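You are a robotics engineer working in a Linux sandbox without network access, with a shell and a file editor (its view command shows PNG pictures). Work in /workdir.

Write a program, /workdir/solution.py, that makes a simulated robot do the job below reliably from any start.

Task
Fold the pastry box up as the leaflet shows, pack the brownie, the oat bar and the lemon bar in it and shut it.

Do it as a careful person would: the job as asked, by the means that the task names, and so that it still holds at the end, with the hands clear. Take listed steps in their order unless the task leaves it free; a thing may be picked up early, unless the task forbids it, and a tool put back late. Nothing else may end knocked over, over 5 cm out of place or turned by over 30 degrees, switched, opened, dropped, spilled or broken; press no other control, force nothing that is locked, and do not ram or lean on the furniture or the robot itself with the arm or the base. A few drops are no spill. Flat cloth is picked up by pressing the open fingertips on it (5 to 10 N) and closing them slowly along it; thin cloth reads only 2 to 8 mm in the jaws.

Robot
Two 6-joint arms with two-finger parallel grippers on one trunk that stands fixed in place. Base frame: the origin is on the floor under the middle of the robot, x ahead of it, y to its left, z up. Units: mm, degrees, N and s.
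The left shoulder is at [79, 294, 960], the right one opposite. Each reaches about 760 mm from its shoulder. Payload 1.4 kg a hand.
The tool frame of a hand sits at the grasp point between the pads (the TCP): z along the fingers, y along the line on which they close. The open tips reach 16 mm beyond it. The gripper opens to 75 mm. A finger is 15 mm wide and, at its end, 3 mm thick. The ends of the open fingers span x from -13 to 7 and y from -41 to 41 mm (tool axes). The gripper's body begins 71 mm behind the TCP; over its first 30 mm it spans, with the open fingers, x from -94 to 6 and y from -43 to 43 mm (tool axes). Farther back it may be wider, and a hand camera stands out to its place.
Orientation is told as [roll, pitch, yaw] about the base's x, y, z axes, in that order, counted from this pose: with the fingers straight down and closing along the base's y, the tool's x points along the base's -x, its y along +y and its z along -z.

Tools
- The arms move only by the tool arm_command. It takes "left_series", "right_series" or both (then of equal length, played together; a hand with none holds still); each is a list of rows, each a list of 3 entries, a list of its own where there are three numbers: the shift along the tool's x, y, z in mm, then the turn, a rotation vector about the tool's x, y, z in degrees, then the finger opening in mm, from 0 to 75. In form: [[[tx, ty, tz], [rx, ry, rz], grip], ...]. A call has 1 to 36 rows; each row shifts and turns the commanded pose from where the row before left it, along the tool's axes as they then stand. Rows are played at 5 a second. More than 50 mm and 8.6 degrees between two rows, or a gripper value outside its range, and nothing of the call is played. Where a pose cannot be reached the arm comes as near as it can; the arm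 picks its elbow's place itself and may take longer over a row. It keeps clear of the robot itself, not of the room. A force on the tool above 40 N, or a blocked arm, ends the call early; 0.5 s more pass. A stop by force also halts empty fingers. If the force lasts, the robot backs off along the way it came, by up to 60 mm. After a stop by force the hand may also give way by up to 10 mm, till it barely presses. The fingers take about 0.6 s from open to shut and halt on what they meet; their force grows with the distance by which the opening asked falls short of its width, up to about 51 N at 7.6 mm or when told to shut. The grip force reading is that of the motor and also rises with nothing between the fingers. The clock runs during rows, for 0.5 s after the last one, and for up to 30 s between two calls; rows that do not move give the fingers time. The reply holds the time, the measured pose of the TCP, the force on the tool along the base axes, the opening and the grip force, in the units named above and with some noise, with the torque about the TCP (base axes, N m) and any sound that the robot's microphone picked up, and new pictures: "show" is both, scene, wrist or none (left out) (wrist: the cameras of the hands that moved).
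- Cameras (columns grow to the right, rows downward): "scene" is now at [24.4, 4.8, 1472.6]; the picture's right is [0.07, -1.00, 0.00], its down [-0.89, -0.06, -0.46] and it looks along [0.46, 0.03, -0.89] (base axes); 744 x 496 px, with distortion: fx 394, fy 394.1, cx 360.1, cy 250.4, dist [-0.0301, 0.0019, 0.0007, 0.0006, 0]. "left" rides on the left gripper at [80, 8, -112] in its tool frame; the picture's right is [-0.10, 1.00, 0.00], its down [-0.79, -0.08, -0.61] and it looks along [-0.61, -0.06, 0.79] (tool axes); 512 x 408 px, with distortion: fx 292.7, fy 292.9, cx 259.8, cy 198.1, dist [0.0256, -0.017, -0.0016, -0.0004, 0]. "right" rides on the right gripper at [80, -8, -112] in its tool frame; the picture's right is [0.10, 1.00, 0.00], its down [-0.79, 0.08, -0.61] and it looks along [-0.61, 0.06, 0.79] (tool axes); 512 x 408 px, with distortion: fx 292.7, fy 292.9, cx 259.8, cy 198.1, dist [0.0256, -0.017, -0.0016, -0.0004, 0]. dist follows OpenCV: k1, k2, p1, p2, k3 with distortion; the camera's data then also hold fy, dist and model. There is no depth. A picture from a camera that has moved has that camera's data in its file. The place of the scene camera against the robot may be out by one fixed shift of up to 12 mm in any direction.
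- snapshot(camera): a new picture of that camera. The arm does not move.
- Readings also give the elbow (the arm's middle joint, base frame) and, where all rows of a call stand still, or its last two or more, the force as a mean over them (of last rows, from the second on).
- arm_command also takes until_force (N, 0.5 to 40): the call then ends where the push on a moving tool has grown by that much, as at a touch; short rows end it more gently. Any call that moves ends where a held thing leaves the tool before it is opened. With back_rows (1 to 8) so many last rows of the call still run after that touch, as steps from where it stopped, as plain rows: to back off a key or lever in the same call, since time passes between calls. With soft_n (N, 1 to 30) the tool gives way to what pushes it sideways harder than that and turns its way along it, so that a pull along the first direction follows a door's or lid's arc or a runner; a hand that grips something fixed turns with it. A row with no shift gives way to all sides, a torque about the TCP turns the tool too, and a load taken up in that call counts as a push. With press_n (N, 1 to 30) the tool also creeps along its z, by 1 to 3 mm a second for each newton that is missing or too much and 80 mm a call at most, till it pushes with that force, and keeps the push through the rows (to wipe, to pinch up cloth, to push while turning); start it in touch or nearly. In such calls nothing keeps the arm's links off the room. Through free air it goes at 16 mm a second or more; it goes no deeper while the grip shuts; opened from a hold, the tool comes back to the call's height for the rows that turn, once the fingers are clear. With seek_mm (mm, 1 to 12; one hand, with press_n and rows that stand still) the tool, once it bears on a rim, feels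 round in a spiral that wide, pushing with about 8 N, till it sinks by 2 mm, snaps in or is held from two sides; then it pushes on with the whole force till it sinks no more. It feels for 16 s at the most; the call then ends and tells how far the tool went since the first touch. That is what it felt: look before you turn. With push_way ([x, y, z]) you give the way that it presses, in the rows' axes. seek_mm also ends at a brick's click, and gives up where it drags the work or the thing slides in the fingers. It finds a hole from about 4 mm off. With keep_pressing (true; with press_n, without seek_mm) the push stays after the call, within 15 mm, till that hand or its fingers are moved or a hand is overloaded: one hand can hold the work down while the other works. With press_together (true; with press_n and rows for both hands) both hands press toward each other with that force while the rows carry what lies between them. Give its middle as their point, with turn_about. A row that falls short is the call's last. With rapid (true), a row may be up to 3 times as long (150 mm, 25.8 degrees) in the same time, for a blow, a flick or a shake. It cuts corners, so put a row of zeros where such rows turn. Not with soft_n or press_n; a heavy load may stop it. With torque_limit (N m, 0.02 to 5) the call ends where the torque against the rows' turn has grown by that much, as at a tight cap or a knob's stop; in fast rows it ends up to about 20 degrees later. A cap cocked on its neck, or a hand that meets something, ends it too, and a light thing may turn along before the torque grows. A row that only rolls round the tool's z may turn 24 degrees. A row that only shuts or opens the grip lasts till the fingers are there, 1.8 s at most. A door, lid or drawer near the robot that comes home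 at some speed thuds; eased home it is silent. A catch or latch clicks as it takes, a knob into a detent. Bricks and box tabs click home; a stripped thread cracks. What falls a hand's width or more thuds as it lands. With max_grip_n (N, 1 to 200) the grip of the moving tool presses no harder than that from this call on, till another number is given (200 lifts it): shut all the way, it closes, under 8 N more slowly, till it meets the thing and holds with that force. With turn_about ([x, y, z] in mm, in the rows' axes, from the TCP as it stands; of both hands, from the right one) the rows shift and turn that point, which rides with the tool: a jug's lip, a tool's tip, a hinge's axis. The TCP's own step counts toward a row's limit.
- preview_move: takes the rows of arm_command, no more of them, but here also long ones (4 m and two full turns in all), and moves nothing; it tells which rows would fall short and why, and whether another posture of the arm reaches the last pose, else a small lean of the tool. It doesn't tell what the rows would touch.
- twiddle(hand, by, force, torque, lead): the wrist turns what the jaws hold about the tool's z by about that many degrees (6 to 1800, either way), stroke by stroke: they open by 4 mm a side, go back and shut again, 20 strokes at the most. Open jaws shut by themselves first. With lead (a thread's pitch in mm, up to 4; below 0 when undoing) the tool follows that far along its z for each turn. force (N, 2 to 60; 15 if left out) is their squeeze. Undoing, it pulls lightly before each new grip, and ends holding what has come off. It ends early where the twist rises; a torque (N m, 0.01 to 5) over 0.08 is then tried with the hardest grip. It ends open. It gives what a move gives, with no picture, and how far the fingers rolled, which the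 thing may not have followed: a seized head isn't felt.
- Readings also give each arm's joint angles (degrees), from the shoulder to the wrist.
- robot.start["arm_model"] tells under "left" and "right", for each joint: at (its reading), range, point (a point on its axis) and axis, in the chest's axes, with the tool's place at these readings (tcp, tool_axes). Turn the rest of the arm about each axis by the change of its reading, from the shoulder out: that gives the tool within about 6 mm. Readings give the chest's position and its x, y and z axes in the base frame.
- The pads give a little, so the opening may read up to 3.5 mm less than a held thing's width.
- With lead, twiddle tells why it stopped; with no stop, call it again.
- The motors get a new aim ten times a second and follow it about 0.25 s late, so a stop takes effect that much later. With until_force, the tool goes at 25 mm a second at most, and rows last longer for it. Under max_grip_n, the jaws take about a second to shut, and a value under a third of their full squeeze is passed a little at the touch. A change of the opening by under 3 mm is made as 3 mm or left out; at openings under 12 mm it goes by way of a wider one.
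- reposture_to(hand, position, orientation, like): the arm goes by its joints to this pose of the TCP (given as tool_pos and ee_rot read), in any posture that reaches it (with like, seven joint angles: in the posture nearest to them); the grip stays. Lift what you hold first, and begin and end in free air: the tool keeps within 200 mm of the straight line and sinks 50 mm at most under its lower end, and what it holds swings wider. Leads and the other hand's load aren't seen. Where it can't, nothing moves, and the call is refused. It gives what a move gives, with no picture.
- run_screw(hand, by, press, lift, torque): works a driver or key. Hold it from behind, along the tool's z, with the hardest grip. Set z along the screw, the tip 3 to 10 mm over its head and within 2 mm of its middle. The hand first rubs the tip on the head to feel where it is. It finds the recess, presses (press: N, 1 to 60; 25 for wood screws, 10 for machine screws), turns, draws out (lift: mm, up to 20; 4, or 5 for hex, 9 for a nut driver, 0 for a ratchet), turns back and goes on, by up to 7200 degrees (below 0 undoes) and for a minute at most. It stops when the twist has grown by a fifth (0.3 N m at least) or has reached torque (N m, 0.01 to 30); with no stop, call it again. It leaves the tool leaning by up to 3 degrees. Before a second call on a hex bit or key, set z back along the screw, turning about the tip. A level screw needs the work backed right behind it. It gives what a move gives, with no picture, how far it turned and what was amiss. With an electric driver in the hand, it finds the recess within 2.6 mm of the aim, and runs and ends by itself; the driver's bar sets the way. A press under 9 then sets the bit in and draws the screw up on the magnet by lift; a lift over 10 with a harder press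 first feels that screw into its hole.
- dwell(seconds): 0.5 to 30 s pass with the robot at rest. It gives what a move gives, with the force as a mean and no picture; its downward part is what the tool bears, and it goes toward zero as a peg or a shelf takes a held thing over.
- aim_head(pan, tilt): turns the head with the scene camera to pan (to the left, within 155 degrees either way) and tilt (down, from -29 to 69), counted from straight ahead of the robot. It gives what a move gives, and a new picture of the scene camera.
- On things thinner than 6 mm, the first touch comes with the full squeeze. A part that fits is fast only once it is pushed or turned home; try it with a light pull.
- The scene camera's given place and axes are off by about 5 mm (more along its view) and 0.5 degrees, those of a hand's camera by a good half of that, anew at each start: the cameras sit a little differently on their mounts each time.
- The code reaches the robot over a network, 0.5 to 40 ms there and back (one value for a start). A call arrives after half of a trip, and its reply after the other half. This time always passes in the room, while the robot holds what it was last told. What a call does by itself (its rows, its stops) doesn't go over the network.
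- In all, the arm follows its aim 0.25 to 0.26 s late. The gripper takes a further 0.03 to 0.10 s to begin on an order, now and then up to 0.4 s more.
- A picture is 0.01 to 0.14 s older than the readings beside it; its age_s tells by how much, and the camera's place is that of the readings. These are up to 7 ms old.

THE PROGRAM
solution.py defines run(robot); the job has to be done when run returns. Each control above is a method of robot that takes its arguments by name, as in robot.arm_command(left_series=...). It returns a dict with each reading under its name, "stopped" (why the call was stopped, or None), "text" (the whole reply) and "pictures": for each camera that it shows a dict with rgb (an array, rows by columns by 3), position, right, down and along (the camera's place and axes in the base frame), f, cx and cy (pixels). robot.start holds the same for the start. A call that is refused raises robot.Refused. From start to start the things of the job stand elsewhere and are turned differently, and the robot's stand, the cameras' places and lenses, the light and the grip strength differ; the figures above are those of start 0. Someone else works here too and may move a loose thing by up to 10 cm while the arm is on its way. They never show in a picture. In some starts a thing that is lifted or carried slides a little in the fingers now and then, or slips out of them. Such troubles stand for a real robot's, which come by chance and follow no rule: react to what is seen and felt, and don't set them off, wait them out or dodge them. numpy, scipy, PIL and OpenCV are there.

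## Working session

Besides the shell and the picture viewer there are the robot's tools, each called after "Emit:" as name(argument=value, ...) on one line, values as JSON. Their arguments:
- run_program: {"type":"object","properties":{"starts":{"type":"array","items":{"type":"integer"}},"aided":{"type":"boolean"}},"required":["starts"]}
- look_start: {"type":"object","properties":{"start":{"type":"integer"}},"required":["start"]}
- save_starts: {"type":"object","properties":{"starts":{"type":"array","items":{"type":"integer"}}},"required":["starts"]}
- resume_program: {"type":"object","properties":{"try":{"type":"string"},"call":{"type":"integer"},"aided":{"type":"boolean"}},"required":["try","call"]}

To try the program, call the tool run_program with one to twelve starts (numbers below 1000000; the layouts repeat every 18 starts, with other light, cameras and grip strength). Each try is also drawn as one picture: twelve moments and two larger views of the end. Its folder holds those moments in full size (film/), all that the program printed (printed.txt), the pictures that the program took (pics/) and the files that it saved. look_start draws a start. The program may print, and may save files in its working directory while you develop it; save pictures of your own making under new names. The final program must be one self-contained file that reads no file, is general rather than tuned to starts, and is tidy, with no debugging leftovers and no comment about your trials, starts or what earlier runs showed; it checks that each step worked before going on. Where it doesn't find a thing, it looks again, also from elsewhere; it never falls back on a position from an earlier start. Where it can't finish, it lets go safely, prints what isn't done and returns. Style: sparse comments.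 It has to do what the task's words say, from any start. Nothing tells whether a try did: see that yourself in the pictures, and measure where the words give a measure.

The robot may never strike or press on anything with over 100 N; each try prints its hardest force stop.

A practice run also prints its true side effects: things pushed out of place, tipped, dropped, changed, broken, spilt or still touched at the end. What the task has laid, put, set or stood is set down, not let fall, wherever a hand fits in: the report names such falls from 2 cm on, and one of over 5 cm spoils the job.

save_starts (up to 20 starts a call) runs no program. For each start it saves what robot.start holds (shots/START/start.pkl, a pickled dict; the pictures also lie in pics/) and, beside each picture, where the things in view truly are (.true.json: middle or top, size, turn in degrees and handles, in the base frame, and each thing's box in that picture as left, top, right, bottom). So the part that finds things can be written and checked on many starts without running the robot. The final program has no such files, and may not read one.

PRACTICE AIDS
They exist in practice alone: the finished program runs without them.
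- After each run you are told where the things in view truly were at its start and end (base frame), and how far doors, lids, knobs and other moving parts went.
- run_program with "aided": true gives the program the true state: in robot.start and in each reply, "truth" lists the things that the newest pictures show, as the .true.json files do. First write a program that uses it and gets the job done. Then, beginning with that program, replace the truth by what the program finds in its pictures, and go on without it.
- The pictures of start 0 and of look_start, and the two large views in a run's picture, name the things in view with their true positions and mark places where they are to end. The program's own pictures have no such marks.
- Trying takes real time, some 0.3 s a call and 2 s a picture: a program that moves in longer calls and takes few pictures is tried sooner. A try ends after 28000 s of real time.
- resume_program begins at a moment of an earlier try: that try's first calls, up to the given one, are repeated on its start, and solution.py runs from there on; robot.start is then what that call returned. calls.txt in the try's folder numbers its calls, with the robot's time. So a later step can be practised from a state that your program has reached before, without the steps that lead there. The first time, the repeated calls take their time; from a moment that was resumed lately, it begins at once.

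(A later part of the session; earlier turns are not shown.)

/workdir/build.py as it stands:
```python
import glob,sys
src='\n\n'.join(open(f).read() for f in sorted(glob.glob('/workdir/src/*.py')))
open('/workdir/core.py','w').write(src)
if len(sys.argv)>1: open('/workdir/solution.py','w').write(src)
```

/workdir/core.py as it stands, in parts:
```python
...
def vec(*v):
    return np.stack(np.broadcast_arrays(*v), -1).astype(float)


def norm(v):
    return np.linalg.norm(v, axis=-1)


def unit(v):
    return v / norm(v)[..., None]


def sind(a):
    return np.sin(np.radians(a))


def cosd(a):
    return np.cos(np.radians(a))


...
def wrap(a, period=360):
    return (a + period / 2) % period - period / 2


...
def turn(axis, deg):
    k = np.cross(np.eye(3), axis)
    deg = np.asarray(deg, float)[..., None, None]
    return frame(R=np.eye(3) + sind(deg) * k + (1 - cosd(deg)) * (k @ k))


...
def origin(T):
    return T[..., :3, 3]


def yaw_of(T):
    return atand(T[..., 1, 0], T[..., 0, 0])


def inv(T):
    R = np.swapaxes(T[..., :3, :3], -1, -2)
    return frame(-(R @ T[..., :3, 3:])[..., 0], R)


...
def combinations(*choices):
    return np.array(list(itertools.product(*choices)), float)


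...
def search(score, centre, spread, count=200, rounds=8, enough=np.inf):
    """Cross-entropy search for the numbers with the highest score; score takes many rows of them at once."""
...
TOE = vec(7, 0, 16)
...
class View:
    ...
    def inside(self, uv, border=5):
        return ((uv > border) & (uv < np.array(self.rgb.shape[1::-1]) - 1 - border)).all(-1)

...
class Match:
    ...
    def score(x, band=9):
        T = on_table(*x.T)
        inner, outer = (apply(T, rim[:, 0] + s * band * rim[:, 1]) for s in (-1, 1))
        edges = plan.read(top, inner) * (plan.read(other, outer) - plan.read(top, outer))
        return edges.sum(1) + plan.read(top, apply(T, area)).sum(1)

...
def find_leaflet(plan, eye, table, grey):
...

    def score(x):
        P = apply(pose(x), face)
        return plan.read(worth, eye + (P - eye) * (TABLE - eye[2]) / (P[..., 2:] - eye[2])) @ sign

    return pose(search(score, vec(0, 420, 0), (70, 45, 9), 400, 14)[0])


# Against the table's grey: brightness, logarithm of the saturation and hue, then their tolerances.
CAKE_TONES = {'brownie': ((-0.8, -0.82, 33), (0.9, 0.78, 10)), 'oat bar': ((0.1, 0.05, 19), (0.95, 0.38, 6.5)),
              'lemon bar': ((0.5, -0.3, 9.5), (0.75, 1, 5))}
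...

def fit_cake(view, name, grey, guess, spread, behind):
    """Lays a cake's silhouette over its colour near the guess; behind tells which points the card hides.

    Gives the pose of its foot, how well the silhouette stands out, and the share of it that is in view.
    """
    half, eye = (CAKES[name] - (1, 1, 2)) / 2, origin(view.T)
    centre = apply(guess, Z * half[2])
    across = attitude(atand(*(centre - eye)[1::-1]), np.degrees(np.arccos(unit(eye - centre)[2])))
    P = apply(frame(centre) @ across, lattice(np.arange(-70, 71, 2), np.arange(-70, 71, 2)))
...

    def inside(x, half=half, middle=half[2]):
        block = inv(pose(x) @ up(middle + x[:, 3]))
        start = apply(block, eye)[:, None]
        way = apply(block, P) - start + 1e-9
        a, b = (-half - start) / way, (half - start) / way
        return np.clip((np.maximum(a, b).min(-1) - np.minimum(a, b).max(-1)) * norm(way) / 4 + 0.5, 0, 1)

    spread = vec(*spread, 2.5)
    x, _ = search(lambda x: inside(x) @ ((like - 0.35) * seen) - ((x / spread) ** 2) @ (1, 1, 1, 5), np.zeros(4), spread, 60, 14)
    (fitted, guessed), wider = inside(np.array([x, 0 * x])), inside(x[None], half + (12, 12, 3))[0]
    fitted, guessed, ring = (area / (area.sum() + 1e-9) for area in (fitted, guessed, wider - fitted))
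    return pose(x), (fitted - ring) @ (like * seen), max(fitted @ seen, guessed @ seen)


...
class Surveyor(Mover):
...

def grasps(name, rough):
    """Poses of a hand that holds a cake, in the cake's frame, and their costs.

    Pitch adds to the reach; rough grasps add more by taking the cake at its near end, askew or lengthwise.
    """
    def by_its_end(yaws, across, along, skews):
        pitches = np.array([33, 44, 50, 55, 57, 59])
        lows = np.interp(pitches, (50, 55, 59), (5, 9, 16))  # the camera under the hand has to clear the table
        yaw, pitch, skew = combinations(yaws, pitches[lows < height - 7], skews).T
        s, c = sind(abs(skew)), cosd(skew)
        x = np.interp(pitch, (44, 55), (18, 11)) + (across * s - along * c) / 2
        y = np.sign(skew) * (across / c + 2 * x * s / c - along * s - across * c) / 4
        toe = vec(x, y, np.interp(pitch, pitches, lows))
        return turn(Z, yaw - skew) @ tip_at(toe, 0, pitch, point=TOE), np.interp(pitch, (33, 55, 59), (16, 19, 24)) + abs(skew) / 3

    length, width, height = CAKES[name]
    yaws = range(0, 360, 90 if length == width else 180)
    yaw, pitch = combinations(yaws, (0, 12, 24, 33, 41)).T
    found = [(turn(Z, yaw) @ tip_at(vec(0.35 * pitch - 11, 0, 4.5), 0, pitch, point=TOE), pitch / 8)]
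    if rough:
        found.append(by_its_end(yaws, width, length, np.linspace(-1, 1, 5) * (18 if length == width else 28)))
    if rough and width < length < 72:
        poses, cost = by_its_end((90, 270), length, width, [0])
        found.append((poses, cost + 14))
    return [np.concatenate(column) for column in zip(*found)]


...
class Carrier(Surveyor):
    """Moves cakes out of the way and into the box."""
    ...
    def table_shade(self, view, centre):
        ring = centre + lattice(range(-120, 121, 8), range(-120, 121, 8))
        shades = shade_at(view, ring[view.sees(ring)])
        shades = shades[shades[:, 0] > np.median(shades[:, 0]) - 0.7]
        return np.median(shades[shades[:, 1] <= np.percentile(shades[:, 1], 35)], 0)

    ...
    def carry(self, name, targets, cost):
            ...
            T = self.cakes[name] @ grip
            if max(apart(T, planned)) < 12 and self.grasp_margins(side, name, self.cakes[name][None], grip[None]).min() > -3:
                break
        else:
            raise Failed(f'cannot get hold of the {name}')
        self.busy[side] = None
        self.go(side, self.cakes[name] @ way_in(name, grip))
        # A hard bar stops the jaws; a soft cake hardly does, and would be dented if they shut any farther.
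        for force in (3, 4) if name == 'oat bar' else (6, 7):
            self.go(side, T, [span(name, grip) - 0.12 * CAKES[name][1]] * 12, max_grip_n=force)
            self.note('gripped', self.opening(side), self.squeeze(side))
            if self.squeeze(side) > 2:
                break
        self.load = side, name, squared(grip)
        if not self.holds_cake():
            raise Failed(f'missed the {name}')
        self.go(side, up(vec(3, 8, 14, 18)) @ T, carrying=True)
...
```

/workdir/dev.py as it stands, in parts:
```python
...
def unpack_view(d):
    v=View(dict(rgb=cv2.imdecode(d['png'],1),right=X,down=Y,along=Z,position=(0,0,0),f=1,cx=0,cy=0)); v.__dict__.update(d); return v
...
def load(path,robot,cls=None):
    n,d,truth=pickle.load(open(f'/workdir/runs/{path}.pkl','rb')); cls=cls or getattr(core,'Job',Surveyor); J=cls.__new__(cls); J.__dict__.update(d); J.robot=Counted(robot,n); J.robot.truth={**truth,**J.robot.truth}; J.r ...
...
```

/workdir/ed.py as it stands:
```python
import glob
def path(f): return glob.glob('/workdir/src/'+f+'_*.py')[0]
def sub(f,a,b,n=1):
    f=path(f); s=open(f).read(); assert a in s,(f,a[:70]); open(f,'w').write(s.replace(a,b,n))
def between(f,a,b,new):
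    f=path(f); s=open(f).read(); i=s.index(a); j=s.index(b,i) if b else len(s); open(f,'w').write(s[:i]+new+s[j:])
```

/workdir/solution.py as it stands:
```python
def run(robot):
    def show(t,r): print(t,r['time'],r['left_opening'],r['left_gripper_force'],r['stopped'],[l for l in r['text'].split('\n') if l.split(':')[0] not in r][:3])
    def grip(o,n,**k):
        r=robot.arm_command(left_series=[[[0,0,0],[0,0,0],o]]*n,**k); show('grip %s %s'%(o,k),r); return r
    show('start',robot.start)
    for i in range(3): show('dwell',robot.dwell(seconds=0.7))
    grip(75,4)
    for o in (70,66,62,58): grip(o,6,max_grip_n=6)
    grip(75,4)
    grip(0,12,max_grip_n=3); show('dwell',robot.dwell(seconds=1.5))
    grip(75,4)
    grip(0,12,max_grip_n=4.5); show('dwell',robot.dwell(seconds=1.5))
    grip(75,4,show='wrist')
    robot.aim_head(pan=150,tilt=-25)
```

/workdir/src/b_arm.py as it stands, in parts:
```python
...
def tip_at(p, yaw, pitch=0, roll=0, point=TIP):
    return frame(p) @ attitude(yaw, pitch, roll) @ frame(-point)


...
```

```bash
cd /workdir && grep -n -B3 -A8 "max_grip_n=force\|max_grip_n=[3-7]" bak/src084/h_cakes.py bak/src090/h_cakes.py | cut -c1-190 | head -70; grep -h "gripped" runs/08[4-9]*/full.txt runs/09*/full.txt runs/08[4-9]*/printed.txt 2>/dev/null | awk '{print $3,$4}' | tr '\n' ';'; for r in runs/08[5-9]*/solution.py; do grep -l max_grip $r; done
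```

```text
bak/src084/h_cakes.py-180-        self.stand_aside(OTHER[side], avoid=self.hands[side].spheres(line(T, up(60) @ target @ grip, 60, 30), 75))
bak/src084/h_cakes.py-181-        self.come_to(side, name, up(35) @ T, 75)
bak/src084/h_cakes.py-182-        self.go(side, up(vec(30, 24, 18, 13, 8, 4, 1, 0)) @ T)
bak/src084/h_cakes.py:183:        self.go(side, T, [0] * 12, max_grip_n=4)
bak/src084/h_cakes.py-184-        self.note('gripped', self.opening(side), self.squeeze(side))
bak/src084/h_cakes.py-185-        self.load = side, name, grip
bak/src084/h_cakes.py-186-        if not self.holds_cake():
bak/src084/h_cakes.py-187-            raise Failed(f'missed the {name}')
bak/src084/h_cakes.py-188-        self.go(side, up(vec(3, 8, 14, 18)) @ T, carrying=True)
bak/src084/h_cakes.py-189-        self.set_down(target)
bak/src084/h_cakes.py-190-        return True
bak/src084/h_cakes.py-191-
--
bak/src090/h_cakes.py-171-        self.go(side, up(vec(30, 24, 18, 13, 8, 4, 1, 0)) @ T)
bak/src090/h_cakes.py-172-        tightest = 0.86 * CAKES[name][1]  # a soft cake would be dented beyond this
bak/src090/h_cakes.py-173-        for force in (3, 4, 5):
bak/src090/h_cakes.py:174:            self.go(side, T, [tightest] * (12 if force == 3 else 6), max_grip_n=force)
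bak/src090/h_cakes.py-175-            self.note('gripped', self.opening(side), self.squeeze(side))
bak/src090/h_cakes.py-176-            if self.squeeze(side) > 3 or self.opening(side) < tightest + 2.5:
bak/src090/h_cakes.py-177-                break
bak/src090/h_cakes.py-178-        self.load = side, name, grip
bak/src090/h_cakes.py-179-        if not self.holds_cake():
bak/src090/h_cakes.py-180-            raise Failed(f'missed the {name}')
bak/src090/h_cakes.py-181-        self.go(side, up(vec(3, 8, 14, 18)) @ T, carrying=True)
bak/src090/h_cakes.py-182-        self.set_down(target)
42.1 1.7;39.4 4.3;44.9 6.2;51.0 2.5;45.2 2.6;45.2 3.6;45.0 5.5;39.4 4.1;49.4 2.7;49.4 2.3;45.4 7.0;47.0 4.0;46.7 4.7;46.7 4.8;44.9 5.8;38.3 6.8;45.1 2.3;45.1 2.3;45.0 5.0;51.1 2.3;47.2 7.1;39.5 4.4;45.0 5.4;44.9 6.1;51.7 2.3;48.6 4.8;44.8 5.9;41.8 1.7;37.7 5.9;44.8 5.7;48.0 3.3;39.2 2.8;39.0 3.7;48.4 4.6;44.9 6.0;44.9 6.0;51.3 1.9;47.3 5.7;40.3 3.3;40.0 2.7;39.7 3.2;44.8 6.5;44.8 5.0;45.1 2.5;44.9 6.3;47.8 6.5;40.0 3.0;37.9 6.3;44.9 5.4;39.4 4.0;39.6 1.7;39.6 1.9;44.9 6.0;44.9 5.2;48.5 4.1;38.4 1.9;38.4 2.1;40.0 3.6;44.9 6.2;46.9 6.3;40.0 3.6;58.1 18.4;38.4 5.1;39.6 3.7;45.0 6.8;48.6 2.4;44.9 5.6;63.5 2.8;44.9 5.6;48.5 4.3;38.2 7.0;42.1 1.7;39.4 4.3;44.9 6.2;51.0 2.5;
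```

```bash
cd /workdir && python3 cv.py 'runs/096_start*'; grep -n "def search" -A22 src/a_math.py; grep calibrated runs/096_start31/full.txt | cut -c1-220
```

```text
096_start22/close_0057.pkl lemon bar (699.3 76.7 0 y72.1) -> (697.5 70.7 0 y69.6) 0.90 1.00 old (697.9 70.7 0 y69.6) ([698.0, 66.0], -113.0) 0.7s
096_start30/close_0080.pkl lemon bar (705.3 -6.5 0 y-53.2) -> (702.9 -6.2 0 y-51.2) 0.87 1.00 old (702.5 -6.3 0 y-51.9) ([710.0, -9.0], 127.0) 0.6s
096_start31/close_0056.pkl lemon bar (603.9 -122.0 0 y-64.2) -> (618.3 -125.3 0 y-65.6) 0.67 1.00 old (619.7 -128.2 0 y-64.7) ([611.0, -128.0], 114.0) 0.6s
096_start31/close_0058.pkl lemon bar (619.7 -128.2 0 y-64.7) -> (622.1 -127.5 0 y-65.4) 0.81 1.00 old (623.3 -127.8 0 y-66.1) ([611.0, -128.0], 114.0) 0.6s
096_start31/close_0060.pkl lemon bar (623.3 -127.8 0 y-66.1) -> (614.4 -126.6 0 y-66.4) 0.81 1.00 old (617.0 -127.6 0 y-66.7) ([611.0, -128.0], 114.0) 0.6s
096_start31/close_0071.pkl brownie (702.3 -2.7 0 y-1.3) -> (721.8 -3.2 0 y1.4) 0.74 1.00 old (723.4 0.5 0 y12.1) ([712.0, -9.0], -95.0) 0.8s
096_start31/close_0073.pkl oat bar (522.0 -59.3 0 y24.5) -> (535.1 -59.7 0 y27.2) 0.89 1.00 old (535.0 -59.7 0 y27.2) ([534.0, -65.0], 26.0) 0.7s
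096_start31/close_0075.pkl oat bar (535.0 -59.7 0 y27.2) -> (531.8 -54.6 0 y26.6) 0.67 1.00 old (531.5 -55.0 0 y26.6) ([534.0, -65.0], 26.0) 0.6s
096_start31/close_0084.pkl brownie (723.4 0.5 0 y12.1) -> (729.2 -0.0 0 y8.8) 0.75 1.00 old (729.5 0.4 0 y9.9) ([712.0, -9.0], -95.0) 0.6s
096_start47/close_0056.pkl oat bar (649.2 -13.1 0 y-63.7) -> (645.3 -16.7 0 y-66.2) 0.76 1.00 old (646.3 -16.8 0 y-64.9) ([645.0, -12.0], -67.0) 0.5s
096_start47/close_0065.pkl lemon bar (716.5 156.4 0 y-102.4) -> (717.4 157.1 0 y-104.3) 0.91 1.00 old (717.0 157.5 0 y-104.3) ([715.0, 154.0], 72.0) 0.6s
153:def search(score, centre, spread, count=200, rounds=8, enough=np.inf):
154-    """Cross-entropy search for the numbers with the highest score; score takes many rows of them at once."""
155-    rng = np.random.default_rng(0)
156-    pool = centre + np.asarray(spread) * rng.normal(size=(2 * count, len(spread)))
157-    pool[0] = centre
158-    scores = score(pool)
159-    for _ in range(rounds):
160-        best = np.argsort(-scores)[:count // 8]
161-        pool, scores = pool[best], scores[best]
162-        if scores[0] >= enough:
163-            break
164-        a, b, c = (pool[rng.integers(len(pool), size=count)] for _ in range(3))
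165-        new = a + 0.55 * (b - c) + 0.25 * pool.std(0) * rng.normal(size=a.shape)
166-        pool, scores = np.vstack([pool, new]), np.r_[scores, score(new)]
167-    return pool[scores.argmax()], scores.max()
168-
169-
170-def solve(errors, spread, soft, start=None, rounds=4):
171-    """Robust Gauss-Newton fit; spread is how far each unknown is expected to lie from zero."""
172-    spread = np.asarray(spread, float)
173-    x = np.zeros(len(spread)) if start is None else np.array(start, float)
174-    for _ in range(rounds):
175-        e = errors(x)
[30] calibrated left 8 5 0.5
[53] calibrated right 8 8 0.7
```

View /workdir/v/a.png

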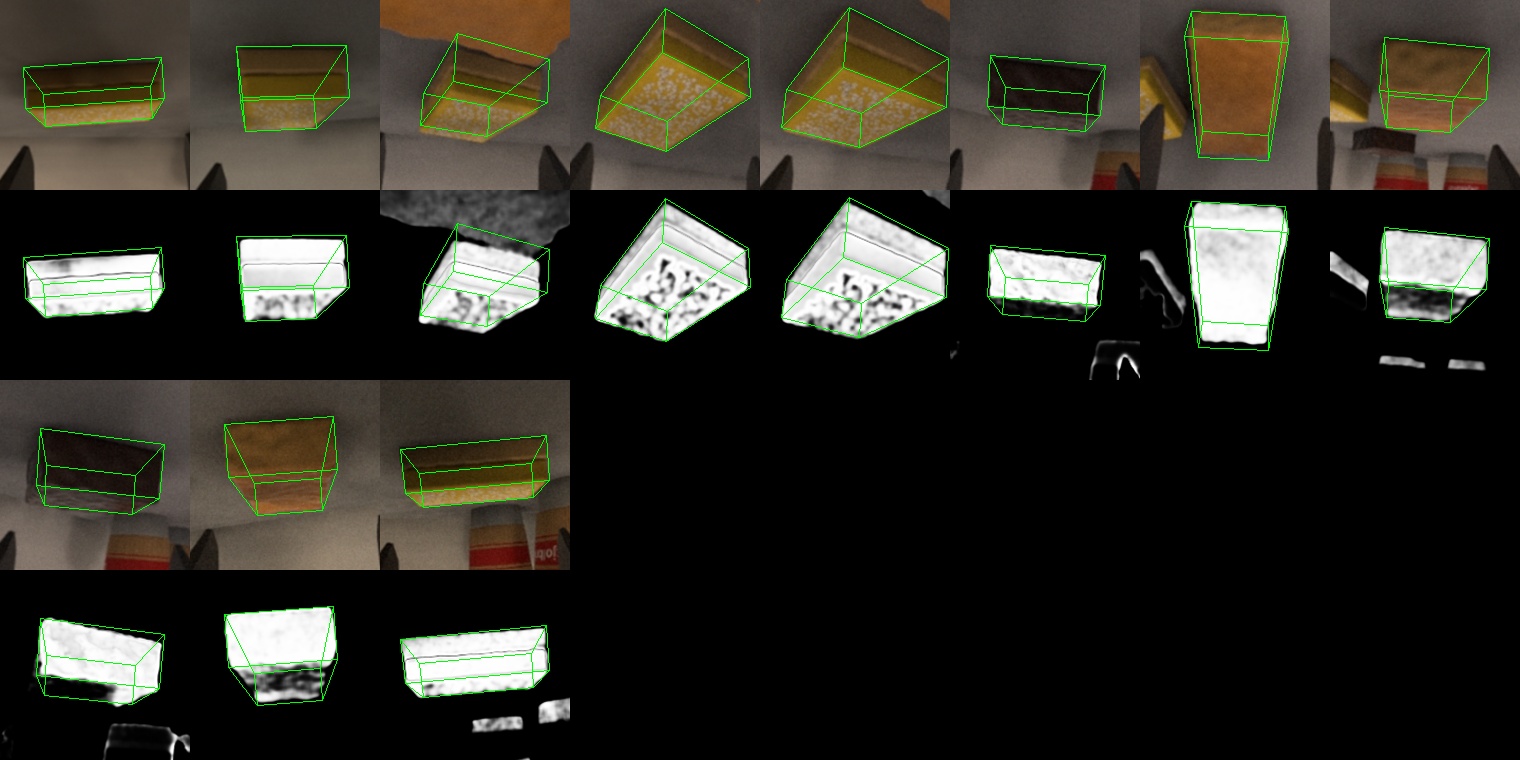

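```bash
cd /workdir && cat > e1.py <<'E'
from ed import *
sub('h',"else (6, 7):","else (5, 6):")
between('e',"    spread = vec(*spread, 2.5)","    (fitted, guessed), wider",'''    def score(x):
        top = inside(x, half * (1, 1, 0) + 0.5 * Z, 2 * half[2] - 0.5)
        return inside(x) @ worth - gloss * top @ np.minimum(worth, 0) - ((x / spread) ** 2) @ (1, 1, 1, ZW[0])

    # Seen from low down, the top mirrors the room and need not show its colour.
    gloss = np.interp(unit(eye - centre)[2], (0.35, 0.55), (ZW[1], 0))
    worth, spread = (like - 0.35) * seen, vec(*spread, 2.5)
    x, _ = search(score, np.zeros(4), spread, 60, ZW[2]); ZW[3] = x[3]
''')
sub('e',"def fit_cake(","ZW=[5,0,14,0]\ndef fit_cake(")
E
python3 e1.py; python3 build.py; cat > t9.py <<'E'
from dev import *
import glob,collections
D=[]
for f in sorted(glob.glob('runs/09[0-6]_*/close_*.pkl')):
    d=pickle.load(open(f,'rb'))
    if not d.get('truth') or f.startswith('runs/091') or f.startswith('runs/092') or f.startswith('runs/093'): continue
    v=unpack_view(d['view']); t=d['truth']
    if norm(origin(d['near'])[:2]-t['centre'][:2])>25: continue
    D.append((f,d,v,Carrier.table_shade(None,v,origin(d['near']))))
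print(len(D))
res={}
V=eval(sys.argv[1])
for var in V:
    core.ZW[:3]=var; G=collections.defaultdict(list); rows=[]
    for f,d,v,g in D:
        n=d['name']; t=d['truth']
        T,a,b=fit_cake(v,n,g,d['near'],(8,8,30),lambda P:np.zeros(len(P),bool))
        side=origin(inv(v.read)@v.told)[1]>0; e=origin(T)[:2]-t['centre'][:2]
        el=unit(origin(v.T)-origin(T))[2]
        rows.append((f[5:16]+'LR'[not side],n,el,*e,wrap(yaw_of(T)-t['yaw'],90),core.ZW[3],a))
    res[tuple(var)]=rows
for i,r in enumerate(res[tuple(V[0])]):
    if r[2]<0.6: print(r[0],r[1][:5],'%.2f'%r[2],*['| %5.1f %5.1f y%5.1f z%4.1f %.2f'%res[tuple(v)][i][3:] for v in V])
for v in V:
    rows=res[tuple(v)]; print(v,'yaw rms',np.sqrt(np.mean([r[5]**2 for r in rows if r[2]<0.6])).round(2), 'xy', np.sqrt(np.mean([r[3]**2+r[4]**2 for r in rows if r[2]<0.6])).round(2))
E
time python3 t9.py "[(5,0,14),(5,0.9,20),(1.5,0.9,20)]"
```

```text
59
090_start16L brown 0.58 |   0.2  -1.3 y -0.1 z-1.7 0.77 |   0.2  -1.3 y -0.1 z-1.7 0.77 |   0.9  -1.1 y  0.1 z-2.4 0.78
090_start16L brown 0.54 |   1.6  -0.1 y -0.0 z-1.7 0.73 |   1.9  -0.1 y -0.4 z-1.9 0.74 |   2.5  -0.3 y -1.4 z-2.5 0.74
090_start16L brown 0.56 |   3.1  -0.2 y  0.9 z-1.4 0.77 |   3.3  -0.1 y  1.5 z-1.4 0.77 |   4.6  -0.3 y  0.9 z-2.6 0.78
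090_start16L brown 0.57 |   1.8   1.1 y  0.6 z-1.7 0.77 |   2.1   1.1 y  0.7 z-1.6 0.77 |   2.2   1.2 y  1.1 z-1.8 0.77
090_start18R lemon 0.39 |   8.3  -3.2 y -2.2 z-0.4 0.92 |   8.0  -3.5 y -2.1 z-0.2 0.92 |   9.1  -2.3 y -1.1 z-0.9 0.92
090_start21L oat b 0.41 |  -5.8 -13.6 y -1.2 z-0.8 0.84 |  -5.5 -11.6 y  0.0 z 0.4 0.82 |  -5.5 -15.0 y -0.5 z-1.5 0.83
090_start23R lemon 0.31 |  10.1   2.7 y -0.7 z 1.4 0.90 |  10.0   2.3 y -0.7 z 1.7 0.90 |   8.7  -0.7 y -2.0 z 2.9 0.90
090_start23R lemon 0.31 |   9.9   4.0 y -0.0 z 2.1 0.87 |   9.9   3.9 y  0.0 z 2.1 0.87 |   8.3   2.0 y  1.0 z 3.4 0.87
090_start25R lemon 0.34 |   7.4  -0.7 y -0.3 z 0.5 0.86 |   6.8   0.3 y  0.1 z 0.9 0.86 |   6.9   0.1 y  0.2 z 0.8 0.86
090_start27L oat b 0.56 |   3.1  -4.3 y -0.4 z-1.4 0.89 |   3.0  -3.9 y -0.4 z-1.2 0.89 |   3.2  -4.6 y -0.4 z-1.5 0.90
090_start27L lemon 0.35 |   3.4  -3.8 y  1.3 z 1.7 0.90 |   3.4  -3.8 y  1.3 z 1.7 0.90 |   1.7  -2.2 y  1.2 z 2.6 0.89
090_start27L lemon 0.27 |   2.2  -1.0 y -0.1 z 3.6 0.82 |   1.6  -0.9 y -0.1 z 3.5 0.81 |   2.7  -0.4 y -3.2 z 3.9 0.83
090_start27L lemon 0.29 |   5.3  -5.2 y -5.0 z 1.4 0.84 |   4.7  -5.0 y -4.0 z 1.7 0.84 |   1.7  -3.4 y -2.8 z 2.5 0.84
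090_start27L lemon 0.28 |   5.2  -6.3 y  1.6 z 0.9 0.83 |   3.4  -4.7 y -2.8 z 1.9 0.85 |   2.8  -4.3 y -2.7 z 2.2 0.85
094_start29L oat b 0.36 |  -0.7  -7.0 y -0.2 z-0.5 0.81 |  -1.4  -6.6 y -0.7 z-0.2 0.81 |  -1.0  -6.2 y -0.7 z-0.1 0.81
094_start29L oat b 0.56 |  -0.3  -3.6 y -1.7 z-1.2 0.85 |  -0.5  -3.3 y -1.5 z-0.9 0.85 |   0.1  -3.3 y -1.1 z-1.5 0.85
094_start36R lemon 0.39 |   8.7  -0.8 y  0.0 z-1.1 0.87 |   8.6  -1.4 y -0.4 z-0.7 0.87 |   9.2  -0.5 y -0.2 z-1.3 0.87
094_start36R brown 0.51 |  10.3   3.1 y -1.0 z-1.1 0.52 |  10.3   3.1 y -0.7 z-1.0 0.52 |  10.9   3.7 y -1.0 z-1.6 0.53
094_start43R lemon 0.30 |   6.7   2.2 y  1.3 z 1.7 0.89 |   6.6   1.8 y  0.2 z 1.6 0.89 |   5.7   3.2 y  0.9 z 2.2 0.89
096_start22L lemon 0.34 |  -0.1   4.7 y  2.6 z 2.3 0.90 |  -0.2   4.7 y  2.6 z 2.4 0.90 |  -1.5   4.9 y  2.6 z 2.6 0.90
096_start30L lemon 0.32 |  -7.5   2.7 y  1.1 z 1.0 0.88 |  -5.3   0.1 y -0.7 z-0.2 0.86 |  -7.4   3.2 y  1.9 z 1.2 0.87
096_start31R lemon 0.42 |   8.7  -0.2 y  1.3 z 2.7 0.69 |   8.8   1.9 y -1.1 z 2.1 0.65 |   8.3  -0.3 y  0.4 z 4.5 0.75
096_start31R lemon 0.48 |   6.0   0.4 y -0.7 z 0.2 0.79 |   4.5   0.7 y  1.2 z 1.0 0.80 |   6.0   0.6 y -0.2 z 0.4 0.79
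096_start31R brown 0.29 |  11.4   9.5 y 17.1 z-0.2 0.73 |  10.5   5.8 y  6.1 z 1.4 0.74 |   8.7   8.6 y 13.2 z 1.8 0.72
096_start31R oat b 0.33 |  -2.5  10.0 y  0.6 z 0.7 0.67 |  -3.5  10.0 y  1.5 z 1.0 0.67 |  -4.0  10.0 y  2.2 z 1.2 0.66
096_start31R brown 0.30 |  17.5   9.4 y 14.9 z-0.2 0.75 |  15.2   6.3 y  8.1 z 2.0 0.76 |  14.7   6.3 y  8.4 z 2.2 0.76
096_start47L oat b 0.35 |   1.3  -4.8 y  2.1 z-0.3 0.76 |  -0.0  -3.5 y  1.1 z 0.7 0.76 |  -0.1  -3.3 y  1.1 z 0.8 0.76
096_start47L lemon 0.30 |   2.0   3.5 y  3.7 z 1.2 0.91 |   1.1   3.5 y  5.5 z 1.5 0.91 |  -0.2   3.1 y  3.5 z 2.2 0.91
(5, 0, 14) yaw rms 4.58 xy 8.53
(5, 0.9, 20) yaw rms 2.57 xy 7.7
(1.5, 0.9, 20) yaw rms 3.35 xy 7.83
real	3m58.723s
user	3m59.946s
sys	0m16.886s
```

```bash
cd /workdir && cat > e1.py <<'E'
from ed import *
sub('e',"ZW=[5,0,14,0]\n","")
sub('e',"(1, 1, 1, ZW[0])","(1, 1, 1, 4)")
sub('e',"(ZW[1], 0))","(0.9, 0))")
sub('e',"60, ZW[2]); ZW[3] = x[3]","60, 20)")
between('h',"    def by_its_end(","    length, width, height",'''    def by_its_end(yaws, across, along, skews):
        stances = STANCES[STANCES[:, 1] < height - 7]
        yaw, stance, skew = combinations(yaws, range(len(stances)), skews).T
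        pitch, low, depth, cost = stances[stance.astype(int)].T
        s, c = sind(abs(skew)), cosd(skew)
        x = depth + (across * s - along * c) / 2
        y = np.sign(skew) * (across / c + 2 * x * s / c - along * s - across * c) / 4
        return turn(Z, yaw - skew) @ tip_at(vec(x, y, low), 0, pitch, point=TOE), cost + abs(skew) / 3

''')
sub('h',"def grasps(name, rough):",'''# Pitch, the toe's height (the camera under the hand has to clear the table), its depth past the cake's end, and cost.
STANCES = np.array([(33, 5, 18, 16), (44, 5, 18, 17.5), (50, 5, 14, 18), (55, 9, 11, 19), (57, 12.5, 11, 22), (59, 16, 11, 25),
                    (57, 12.5, 6, 36), (59, 16, 6, 39)])


def grasps(name, rough):''')
E
python3 e1.py; python3 build.py; cat src/j_tray.py
```

```text
# ---------------------------------------------------------------- folding the tray
# Card springs back: a crease keeps about 0.63 of what it was bent beyond its first 11 degrees.

def kept(angle):
    return max(0.63 * (angle - 11), 0)


def on_panel(along, angle, r, n=0):
    """In a crease's frame: the point r out on its panel and n over it."""
    return vec(along, r * cosd(angle) - n * sind(angle), r * sind(angle) + n * cosd(angle))


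WIDTH = {'far side': 55.3, 'near side': 55.3, 'inner': 53.5}
SPAN = {'far side': 60, 'near side': 60, 'inner': 20}


class Pinch(Step):
    """Takes a lying panel between crease and edge and rolls it up as far as the grip lasts."""

    def __init__(self, angles, name):
        self.name, self.start, self.crease = name, angles.get(name, 0), hinge(angles, name)
        self.after, self.root = {**angles, name: 36}, np.interp(self.start, (8, 18), (1, -2))
        self.above = 30 + 40 * sind(self.start)
        options = combinations(np.linspace(-SPAN[name], SPAN[name], 5), (1, -1), (40, 48, 58))
        along, flip, top = options.T[..., None]
        lean = top * (0, 0, 0.5, 1)
        self.sketch(options, abs(along) / 20 + (58 - top) / 2, back_off(self.pose(along, flip, lean, 62), (self.above, 0, 0, 0)), 62,
                    {**angles, name: self.start + lean}, with_children([name]))

    def pose(self, along, flip, lean, opening):
        return self.crease @ jaws(on_panel(along, lean, self.root, CARD / 2), lean - np.degrees(2.7 / opening), opening, flip)

    def do(self, job, side, along, flip, top):
        width, press = WIDTH[self.name] * cosd(self.start) - self.root, -22 * Z

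        def pose(lean, opening=width):
            return job.box @ self.pose(along, flip, lean, opening)

        job.approach(side, pose(0, width + 7), width + 7, self.above)
        job.go(side, pose(0, width + 7), force=ramp(press, 5, 2))
        job.go(side, pose(0, width + vec(4, 0, 0, 0, 0, 0)), width - 7, press, max_grip_n=14)
        if self.start > 8 and job.squeeze(side) < 8:
            job.go(side, pose(0, np.full(6, width - 4)), width - 16, press)
        if self.start + top < 61:  # it takes a second pinch, which starts best from a low panel
            top = max(min(top, 11 + (68 - top) / 0.63 - self.start), 8)
        lean, top, rate = 0, round(min(top, 78 - self.start)), 0.25 if self.start < 10 else 0.5
        yields = self.start > 20 and job.squeeze(side) < 2.5
        while lean < top and job.squeeze(side) > 2.5:
            leans = np.arange(lean, min(top, lean + 4) + 0.01, rate)[1:] if lean else np.arange(1.0, 8)
            job.go(side, pose(leans), force=press, point=TIP + (inner_tip(width, flip) - TIP) * np.minimum(leans / 3, 1)[:, None])
            lean = leans[-1]
        held = job.squeeze(side) > 2.5
        job.note('pinched', lean, held, job.opening(side))
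        job.angles[self.name] = max(self.start, 33 * yields, kept(self.start + lean - (0 if held else 4)))
        if held:
            job.wait(4)
            leans = np.arange(lean, 0.45 * lean, -3)
            job.go(side, pose(leans), force=press, point=inner_tip(width, flip))
            lean = leans[-1]
        job.go(side, up(vec(0, 3, 3, 3, 3)) @ pose(lean), [job.hands[side].grip] * 2 + [width + 10])
        job.withdraw(side, 35)
        return {} if yields else {self.name: 2 if held else 4}


def squeeze_pose(crease, along, flip, opening, height=CARD / 2):
    return crease @ jaws(vec(along, -1.5, height), 0, opening, flip)


def squeeze_up(job, side, name, along, flip):
    """Shuts the jaws on a propped panel, which stands it upright between them."""
    crease = job.box @ hinge(job.angles, name)
    wide = min(71, WIDTH[name] * cosd(job.angles[name]) + 9)
    job.approach(side, squeeze_pose(crease, along, flip, wide), wide + 3, 30 + 35 * sind(job.angles[name]))
    job.go(side, squeeze_pose(crease, along, flip, wide), force=ramp(-18 * Z, 4), point=inner_tip(wide, flip))
    openings = np.r_[np.linspace(wide, 3, int(wide / 3.2) + 2), 3, 3]
    press = -Z * np.interp(openings, (20, 35), (10, 18))[:, None]
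    job.go(side, squeeze_pose(crease, along, flip, openings), openings, press, inner_tip(openings, flip), max_grip_n=30)
    job.note('squeezed', job.opening(side))
    if 7 < job.opening(side) < 32:
        job.set_grip(side, 0, 4, max_grip_n=200)
    if job.opening(side) > 9:
        job.angles[name] = 22
        raise Failed(f'the {name} did not stand up')
    job.angles[name] = kept(90)


def bend(job, side, path, name, force=None):
    """Clamps a panel, takes it along the path and holds it there: a crease needs some seconds to take its set."""
    job.go(side, path[0], [0] * 4, max_grip_n=200)
    job.note('clamped', job.opening(side))
    if not 0.8 < job.opening(side) < 7:
        raise Failed(f'missed the {name}')
    job.busy[side] = path
    job.go(side, path, force=force)
    job.wait(8)
    job.note('turned', job.opening(side))
    if job.opening(side) < 0.8:
        raise Failed(f'the {name} slipped out')


class Fold(Step):
    """Takes a propped side by its faces and bends it well past upright."""
    TOP = 152

    def __init__(self, angles, name):
        self.name, self.crease = name, hinge(angles, name)
        self.after = {**angles, **dict.fromkeys(with_children([name]), -14), name: 85}  # the ears end up bent outward
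        options = combinations(np.linspace(-60, 60, 5), (1, -1), (0, -12, 12, -24, 24, -36, 36))
        along, flip, skew = options.T[..., None]
        poses = join(back_off(squeeze_pose(self.crease, along, flip, vec(64, 64, 3)), (50, 0, 0)),
                     back_off(self.pose(along, flip, skew, vec(88, 120, self.TOP)), vec(54 / cosd(skew[:, 0]), 0, 0)))
        self.sketch(options, abs(along) / 20 + abs(skew) / 4, poses, (64, 64, 3, 30, 3, 3),
                    {**angles, name: vec(35, 35, 90, 88, 120, self.TOP)}, with_children([name]))

    def pose(self, along, flip, skew, angle):
        return self.crease @ turn(X, angle) @ by_faces(along, 15, -90, flip, skew)

    def do(self, job, side, along, flip, skew):
        def pose(angle):
            return up(np.interp(angle, (90, 130), (0, 4))) @ job.box @ self.pose(along, flip, skew, angle)

        squeeze_up(job, side, self.name, along, flip)
        job.wait(3)
        # The jaws would lift the blank if they slid up the loaded card, so they open for the higher grip.
        openings, heights = through([(3, 1.5), (48, 1.5), (48, 15), (6, 15)], (6, 3, 9))
        job.go(side, squeeze_pose(job.box @ self.crease, along, flip, openings, heights), openings, max_grip_n=200)
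        job.go(side, job.box @ self.pose(along, flip, skew * np.linspace(0, 1, 7), 90), 6)
        bend(job, side, pose(np.linspace(90, self.TOP, 16)), self.name)
        job.go(side, pose(np.linspace(self.TOP, 88, 12)))
        job.angles = self.after
        job.set_grip(side, 30)
        job.withdraw(side, 54 / cosd(skew))
        return {self.name: 2}


def outward(name):
    """Along a flap's crease, +1 or -1: toward an ear's top or a wing's front end."""
    return np.sign(PANELS[name].outline[:, 0].mean())


class Ear(Step):
    """Takes an ear by its faces from above and turns it in, in two strokes if the wrist can't do it in one."""

    def __init__(self, angles, name):
        self.name, self.before, self.side = name, dict(angles), PANELS[name].parent
        self.start, self.after = angles.get(name, 0), {**angles, name: 88}
        self.helper = Finger(angles, (0, -50, 50), (30, -20, 70, -65, 125, -125, 185, 240))
        options = combinations((1, -1), (0, 12, -12, 24, -24), (152, 147) if self.start > 20 else (152, 147, 110, 90, 70), (0, 14))
        options = options[(options[:, 0] == outward(name)) | (options[:, 1] < 20)]  # else the finger's back meets the side
        flip, skew, top, lead = options.T[..., None]
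        turned = self.start + lead + (top - self.start - lead) * (0, 0, 0.3, 0.65, 1)
        self.sketch(options, abs(skew) / 4 + (152 - top) / 4 + 6 * (top < 130) + lead / 3,
                    back_off(self.pose(flip, skew, self.folds(turned)), (30, 0, 0, 0, 0)), (34, 34, 3, 3, 3), self.folds(turned), [name, self.side])

    def folds(self, angle):
        """A loose side leans out meanwhile, so that the ear clears the base."""
        lean = self.before[self.side]
        return {**self.before, self.name: angle, self.side: np.interp(angle - self.start, (0, 20), (lean, lean if locked(self.before) else min(lean, 83)))}

    def pose(self, flip, skew, shape):
        s = outward(self.name)
        return unfold(shape)[self.name] @ by_faces(40.5 * s, 45, 90 + 90 * s, flip, skew)

    def do(self, job, side, flip, skew, top, lead):
        angles = np.linspace(self.start + lead, top, int((top - self.start) / 6) + 2)
        path = job.box @ self.pose(flip, skew, self.folds(angles))
        job.approach(side, path[0], 36)
        bend(job, side, path, self.name)
        reached = top - 15 * (job.opening(side) > 3.2)
        rest = {**self.before, self.name: max(kept(reached), self.start), self.side: np.clip(self.before[self.side] + 4, 88, 90)}
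        back = path[angles > kept(top) - 2][::-1]
        job.go(side, job.within_reach(side, join(back, line(back[-1], job.box @ self.pose(flip, skew, rest), 2, 2))))
        job.angles = {**rest, self.side: max(self.before[self.side], rest[self.side] - 3)}
        job.set_grip(side, 24)
        job.withdraw(side, 32)
        return {self.name: 2} if locked(rest) else {self.name: 2, self.side: 2}


class Lift(Step):
    """Takes the propped inner wall by its faces and raises the front wall with it."""
    name = 'front wall'

    def __init__(self, angles):
        self.helper, self.after = Finger(angles, (0, -45, 45), (50, 70, 25, 0)), {**angles, 'front': 41, 'top': 0, 'inner': 32}
        options = combinations((0, 20, -20), (1, -1), (0, 14, -14, 28, -28))
        along, flip, skew = options.T[..., None]
        poses = join(back_off(squeeze_pose(hinge({}, 'inner'), along, flip, vec(60, 60)), (50, 0)),
                     back_off(self.pose(along, flip, skew, vec(0, 90, 45)), (0, 0, 35)))
        shape = {**angles, 'front': vec(0, 0, 0, 90, 45), 'top': vec(0, 0, 45, 0, 10), 'inner': vec(35, 35, 45, 0, 35)}
        self.sketch(options, abs(along) / 10 + abs(skew) / 4, poses, (60, 60, 3, 3, 40), shape, FRONT_PANELS)

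    def pose(self, along, flip, skew, angle, r=35):
        return unfold({'front': angle, 'top': (90 - angle) / 2, 'inner': (90 - angle) / 2})['inner'] @ by_faces(along, r, -90, flip, skew)

    def do(self, job, side, along, flip, skew):
        def pose(angle):
            return job.box @ self.pose(along, flip, skew, angle)

        squeeze_up(job, side, 'inner', along, flip)
        job.go(side, job.box @ self.pose(along, flip, skew * vec(0, 0, 0.2, 0.5, 0.8, 1), 0, vec(3, 8, 15, 22, 29, 35)), 6)
        angles = np.linspace(0, 90, 21)
        pull = 2.5 * vec(0, sind(angles), cosd(angles)) * np.minimum(angles / 20, 1)[:, None]
        bend(job, side, pose(angles), 'inner wall', pull @ job.box[:3, :3].T)
        job.go(side, pose(np.linspace(90, 45, 9)))
        job.angles = self.after
        job.set_grip(side, 40)
        job.withdraw(side, 35)
        return {'front': 8}


class Lock(Step):
    """Turns the inner wall over the ears with open jaws and presses its tabs home with the palm."""
    name, bearing = 'inner wall', vec(0, -93, 0)
    PALM = vec(-94, 0, -64)
    # The inner fingertip's distance from the base's middle and its height, then lean, opening, share of the skew and rows.
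    SWEEP = np.array([(190, 78, 0, 45, 0, 0), (100, 88, 0, 45, 0, 11), (80, 86, -12, 58, 0, 5), (66, 78, -25, 58, 0, 5),
                      (60, 66, -25, 48, 0, 5), (58, 56, -18, 43, 0, 5), (57, 49, -12.4, 42, 0, 5), (60, 38, -9, 38.5, 0.23, 7),
                      (66, 30, -3.6, 32, 0.64, 7), (72, 26, 0, 26, 1, 7)])

    def __init__(self, angles):
        self.helper = Finger(angles, (0, -45, 45), (50, 70, 25, 125))
        self.after = {**angles, **dict.fromkeys(FRONT_PANELS + SIDES, 90), 'grips': 3}
        options = combinations((45, 60, 72), (1, -1), (22, 18))
        along, flip, skew = options.T[..., None]
        shape = {**angles, 'front': vec(41, 41, 90, 90), 'top': vec(0, 0, 20, 80), 'inner': vec(32, 32, 60, 95)}
        self.sketch(options, (along - 45) / 8 + (22 - skew), self.pose(along, flip, skew, *self.SWEEP[[0, 0, 3, 9], :5].T),
                    (45, 45, 58, 26), shape, FRONT_PANELS)

    def pose(self, along, flip, skew, y, z, lean, opening, share):
        return FRONT @ jaws(vec(along * flip, y, z - 2.1 * (22 - skew) * share), lean, opening, flip, skew * share)

    def do(self, job, side, along, flip, skew):
        keys = through(self.SWEEP[:, :5], self.SWEEP[1:, 5].astype(int))
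        path = job.box @ self.pose(along, flip, skew, *keys)
        job.fly(side, path[0], 45)
        job.make_sure(side)
        job.busy[side] = None
        job.go(side, path, keys[3], ramp(job.box[:3, :3] @ vec(0, 1.5, -2), 12, len(path) - 12))
        job.angles.update(front=51, top=31, inner=70)
        job.heard = ''

        def press(*keys):
            force, opening = through(keys, 8)
            width = np.maximum(opening, 9.5)
            job.go(side, job.box @ self.pose(along, flip, skew, 98.3 - width, 24, 0, width, 1), opening, -force[:, None] * Z, self.PALM)
            job.note('pressed', keys[-1], job.opening(side), job.heard)

        press((0, 26), (12, 26))
        self.helper.leave(job, OTHER[side])
        force, opening = 12, 26
        for attempt in range(7):
            try:
                press((force, opening), (20, opening / 2 + 3), (20, 6))
                force, opening = min(28 + attempt, 33), 19 if attempt % 3 == 0 else 14
                press((20, 6), (force, opening), (force, opening))
            except Stopped:
                force, opening = 5, job.opening(side)
            if job.heard.count('click') >= 2:
                job.angles = self.after
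                break
        press((force, opening), (0, opening), (0, 24 if locked(job.angles) else 45))
        job.go(side, up(vec(5, 15, 30, 45)) @ job.hands[side].aim)
        del job.busy[side]
        return {} if locked(job.angles) else {'front': 15}


class Seat(Step):
    """Presses the front wall's top home with a fingertip: its tabs creep out a little at each grip."""
    name, bearing = 'front wall', vec(0, -93, 0)

    def __init__(self, angles):
        self.after = {**angles, 'grips': 0}
        options = combinations((0, 30, -30), (90, -90, 55, -55, 125, -125), (0, 12, -12, 24, -24))
        along, yaw, lean = options.T[..., None]
        self.sketch(options, abs(along) / 15 + abs(abs(yaw) - 90) / 10 + abs(lean) / 4, back_off(self.pose(along, yaw, lean), (25, 0)),
                    (0, 0), dict(angles), FRONT_PANELS)

    def pose(self, along, yaw, lean):
        return move(along, -92, 58.5) @ attitude(yaw, 0, lean) @ frame(-TIP)

    def do(self, job, side, *option):
        T = job.box @ self.pose(*option)
        job.approach(side, T, 0, 25)
        job.go(side, T, force=ramp(-28 * Z, 8, 10))
        sunk, aimed = (origin(T)[2] - origin(pose)[2] for pose in (job.pose(side), job.hands[side].aim))
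        job.note('seated', sunk, aimed)
        job.go(side, T, force=ramp(-28 * Z, 5)[::-1] + 5 * Z)
        job.withdraw(side, 25)
        if sunk > 0.55 * aimed + 4:
            raise Failed('missed the top of the front wall')
        job.angles = self.after
        return {}
```

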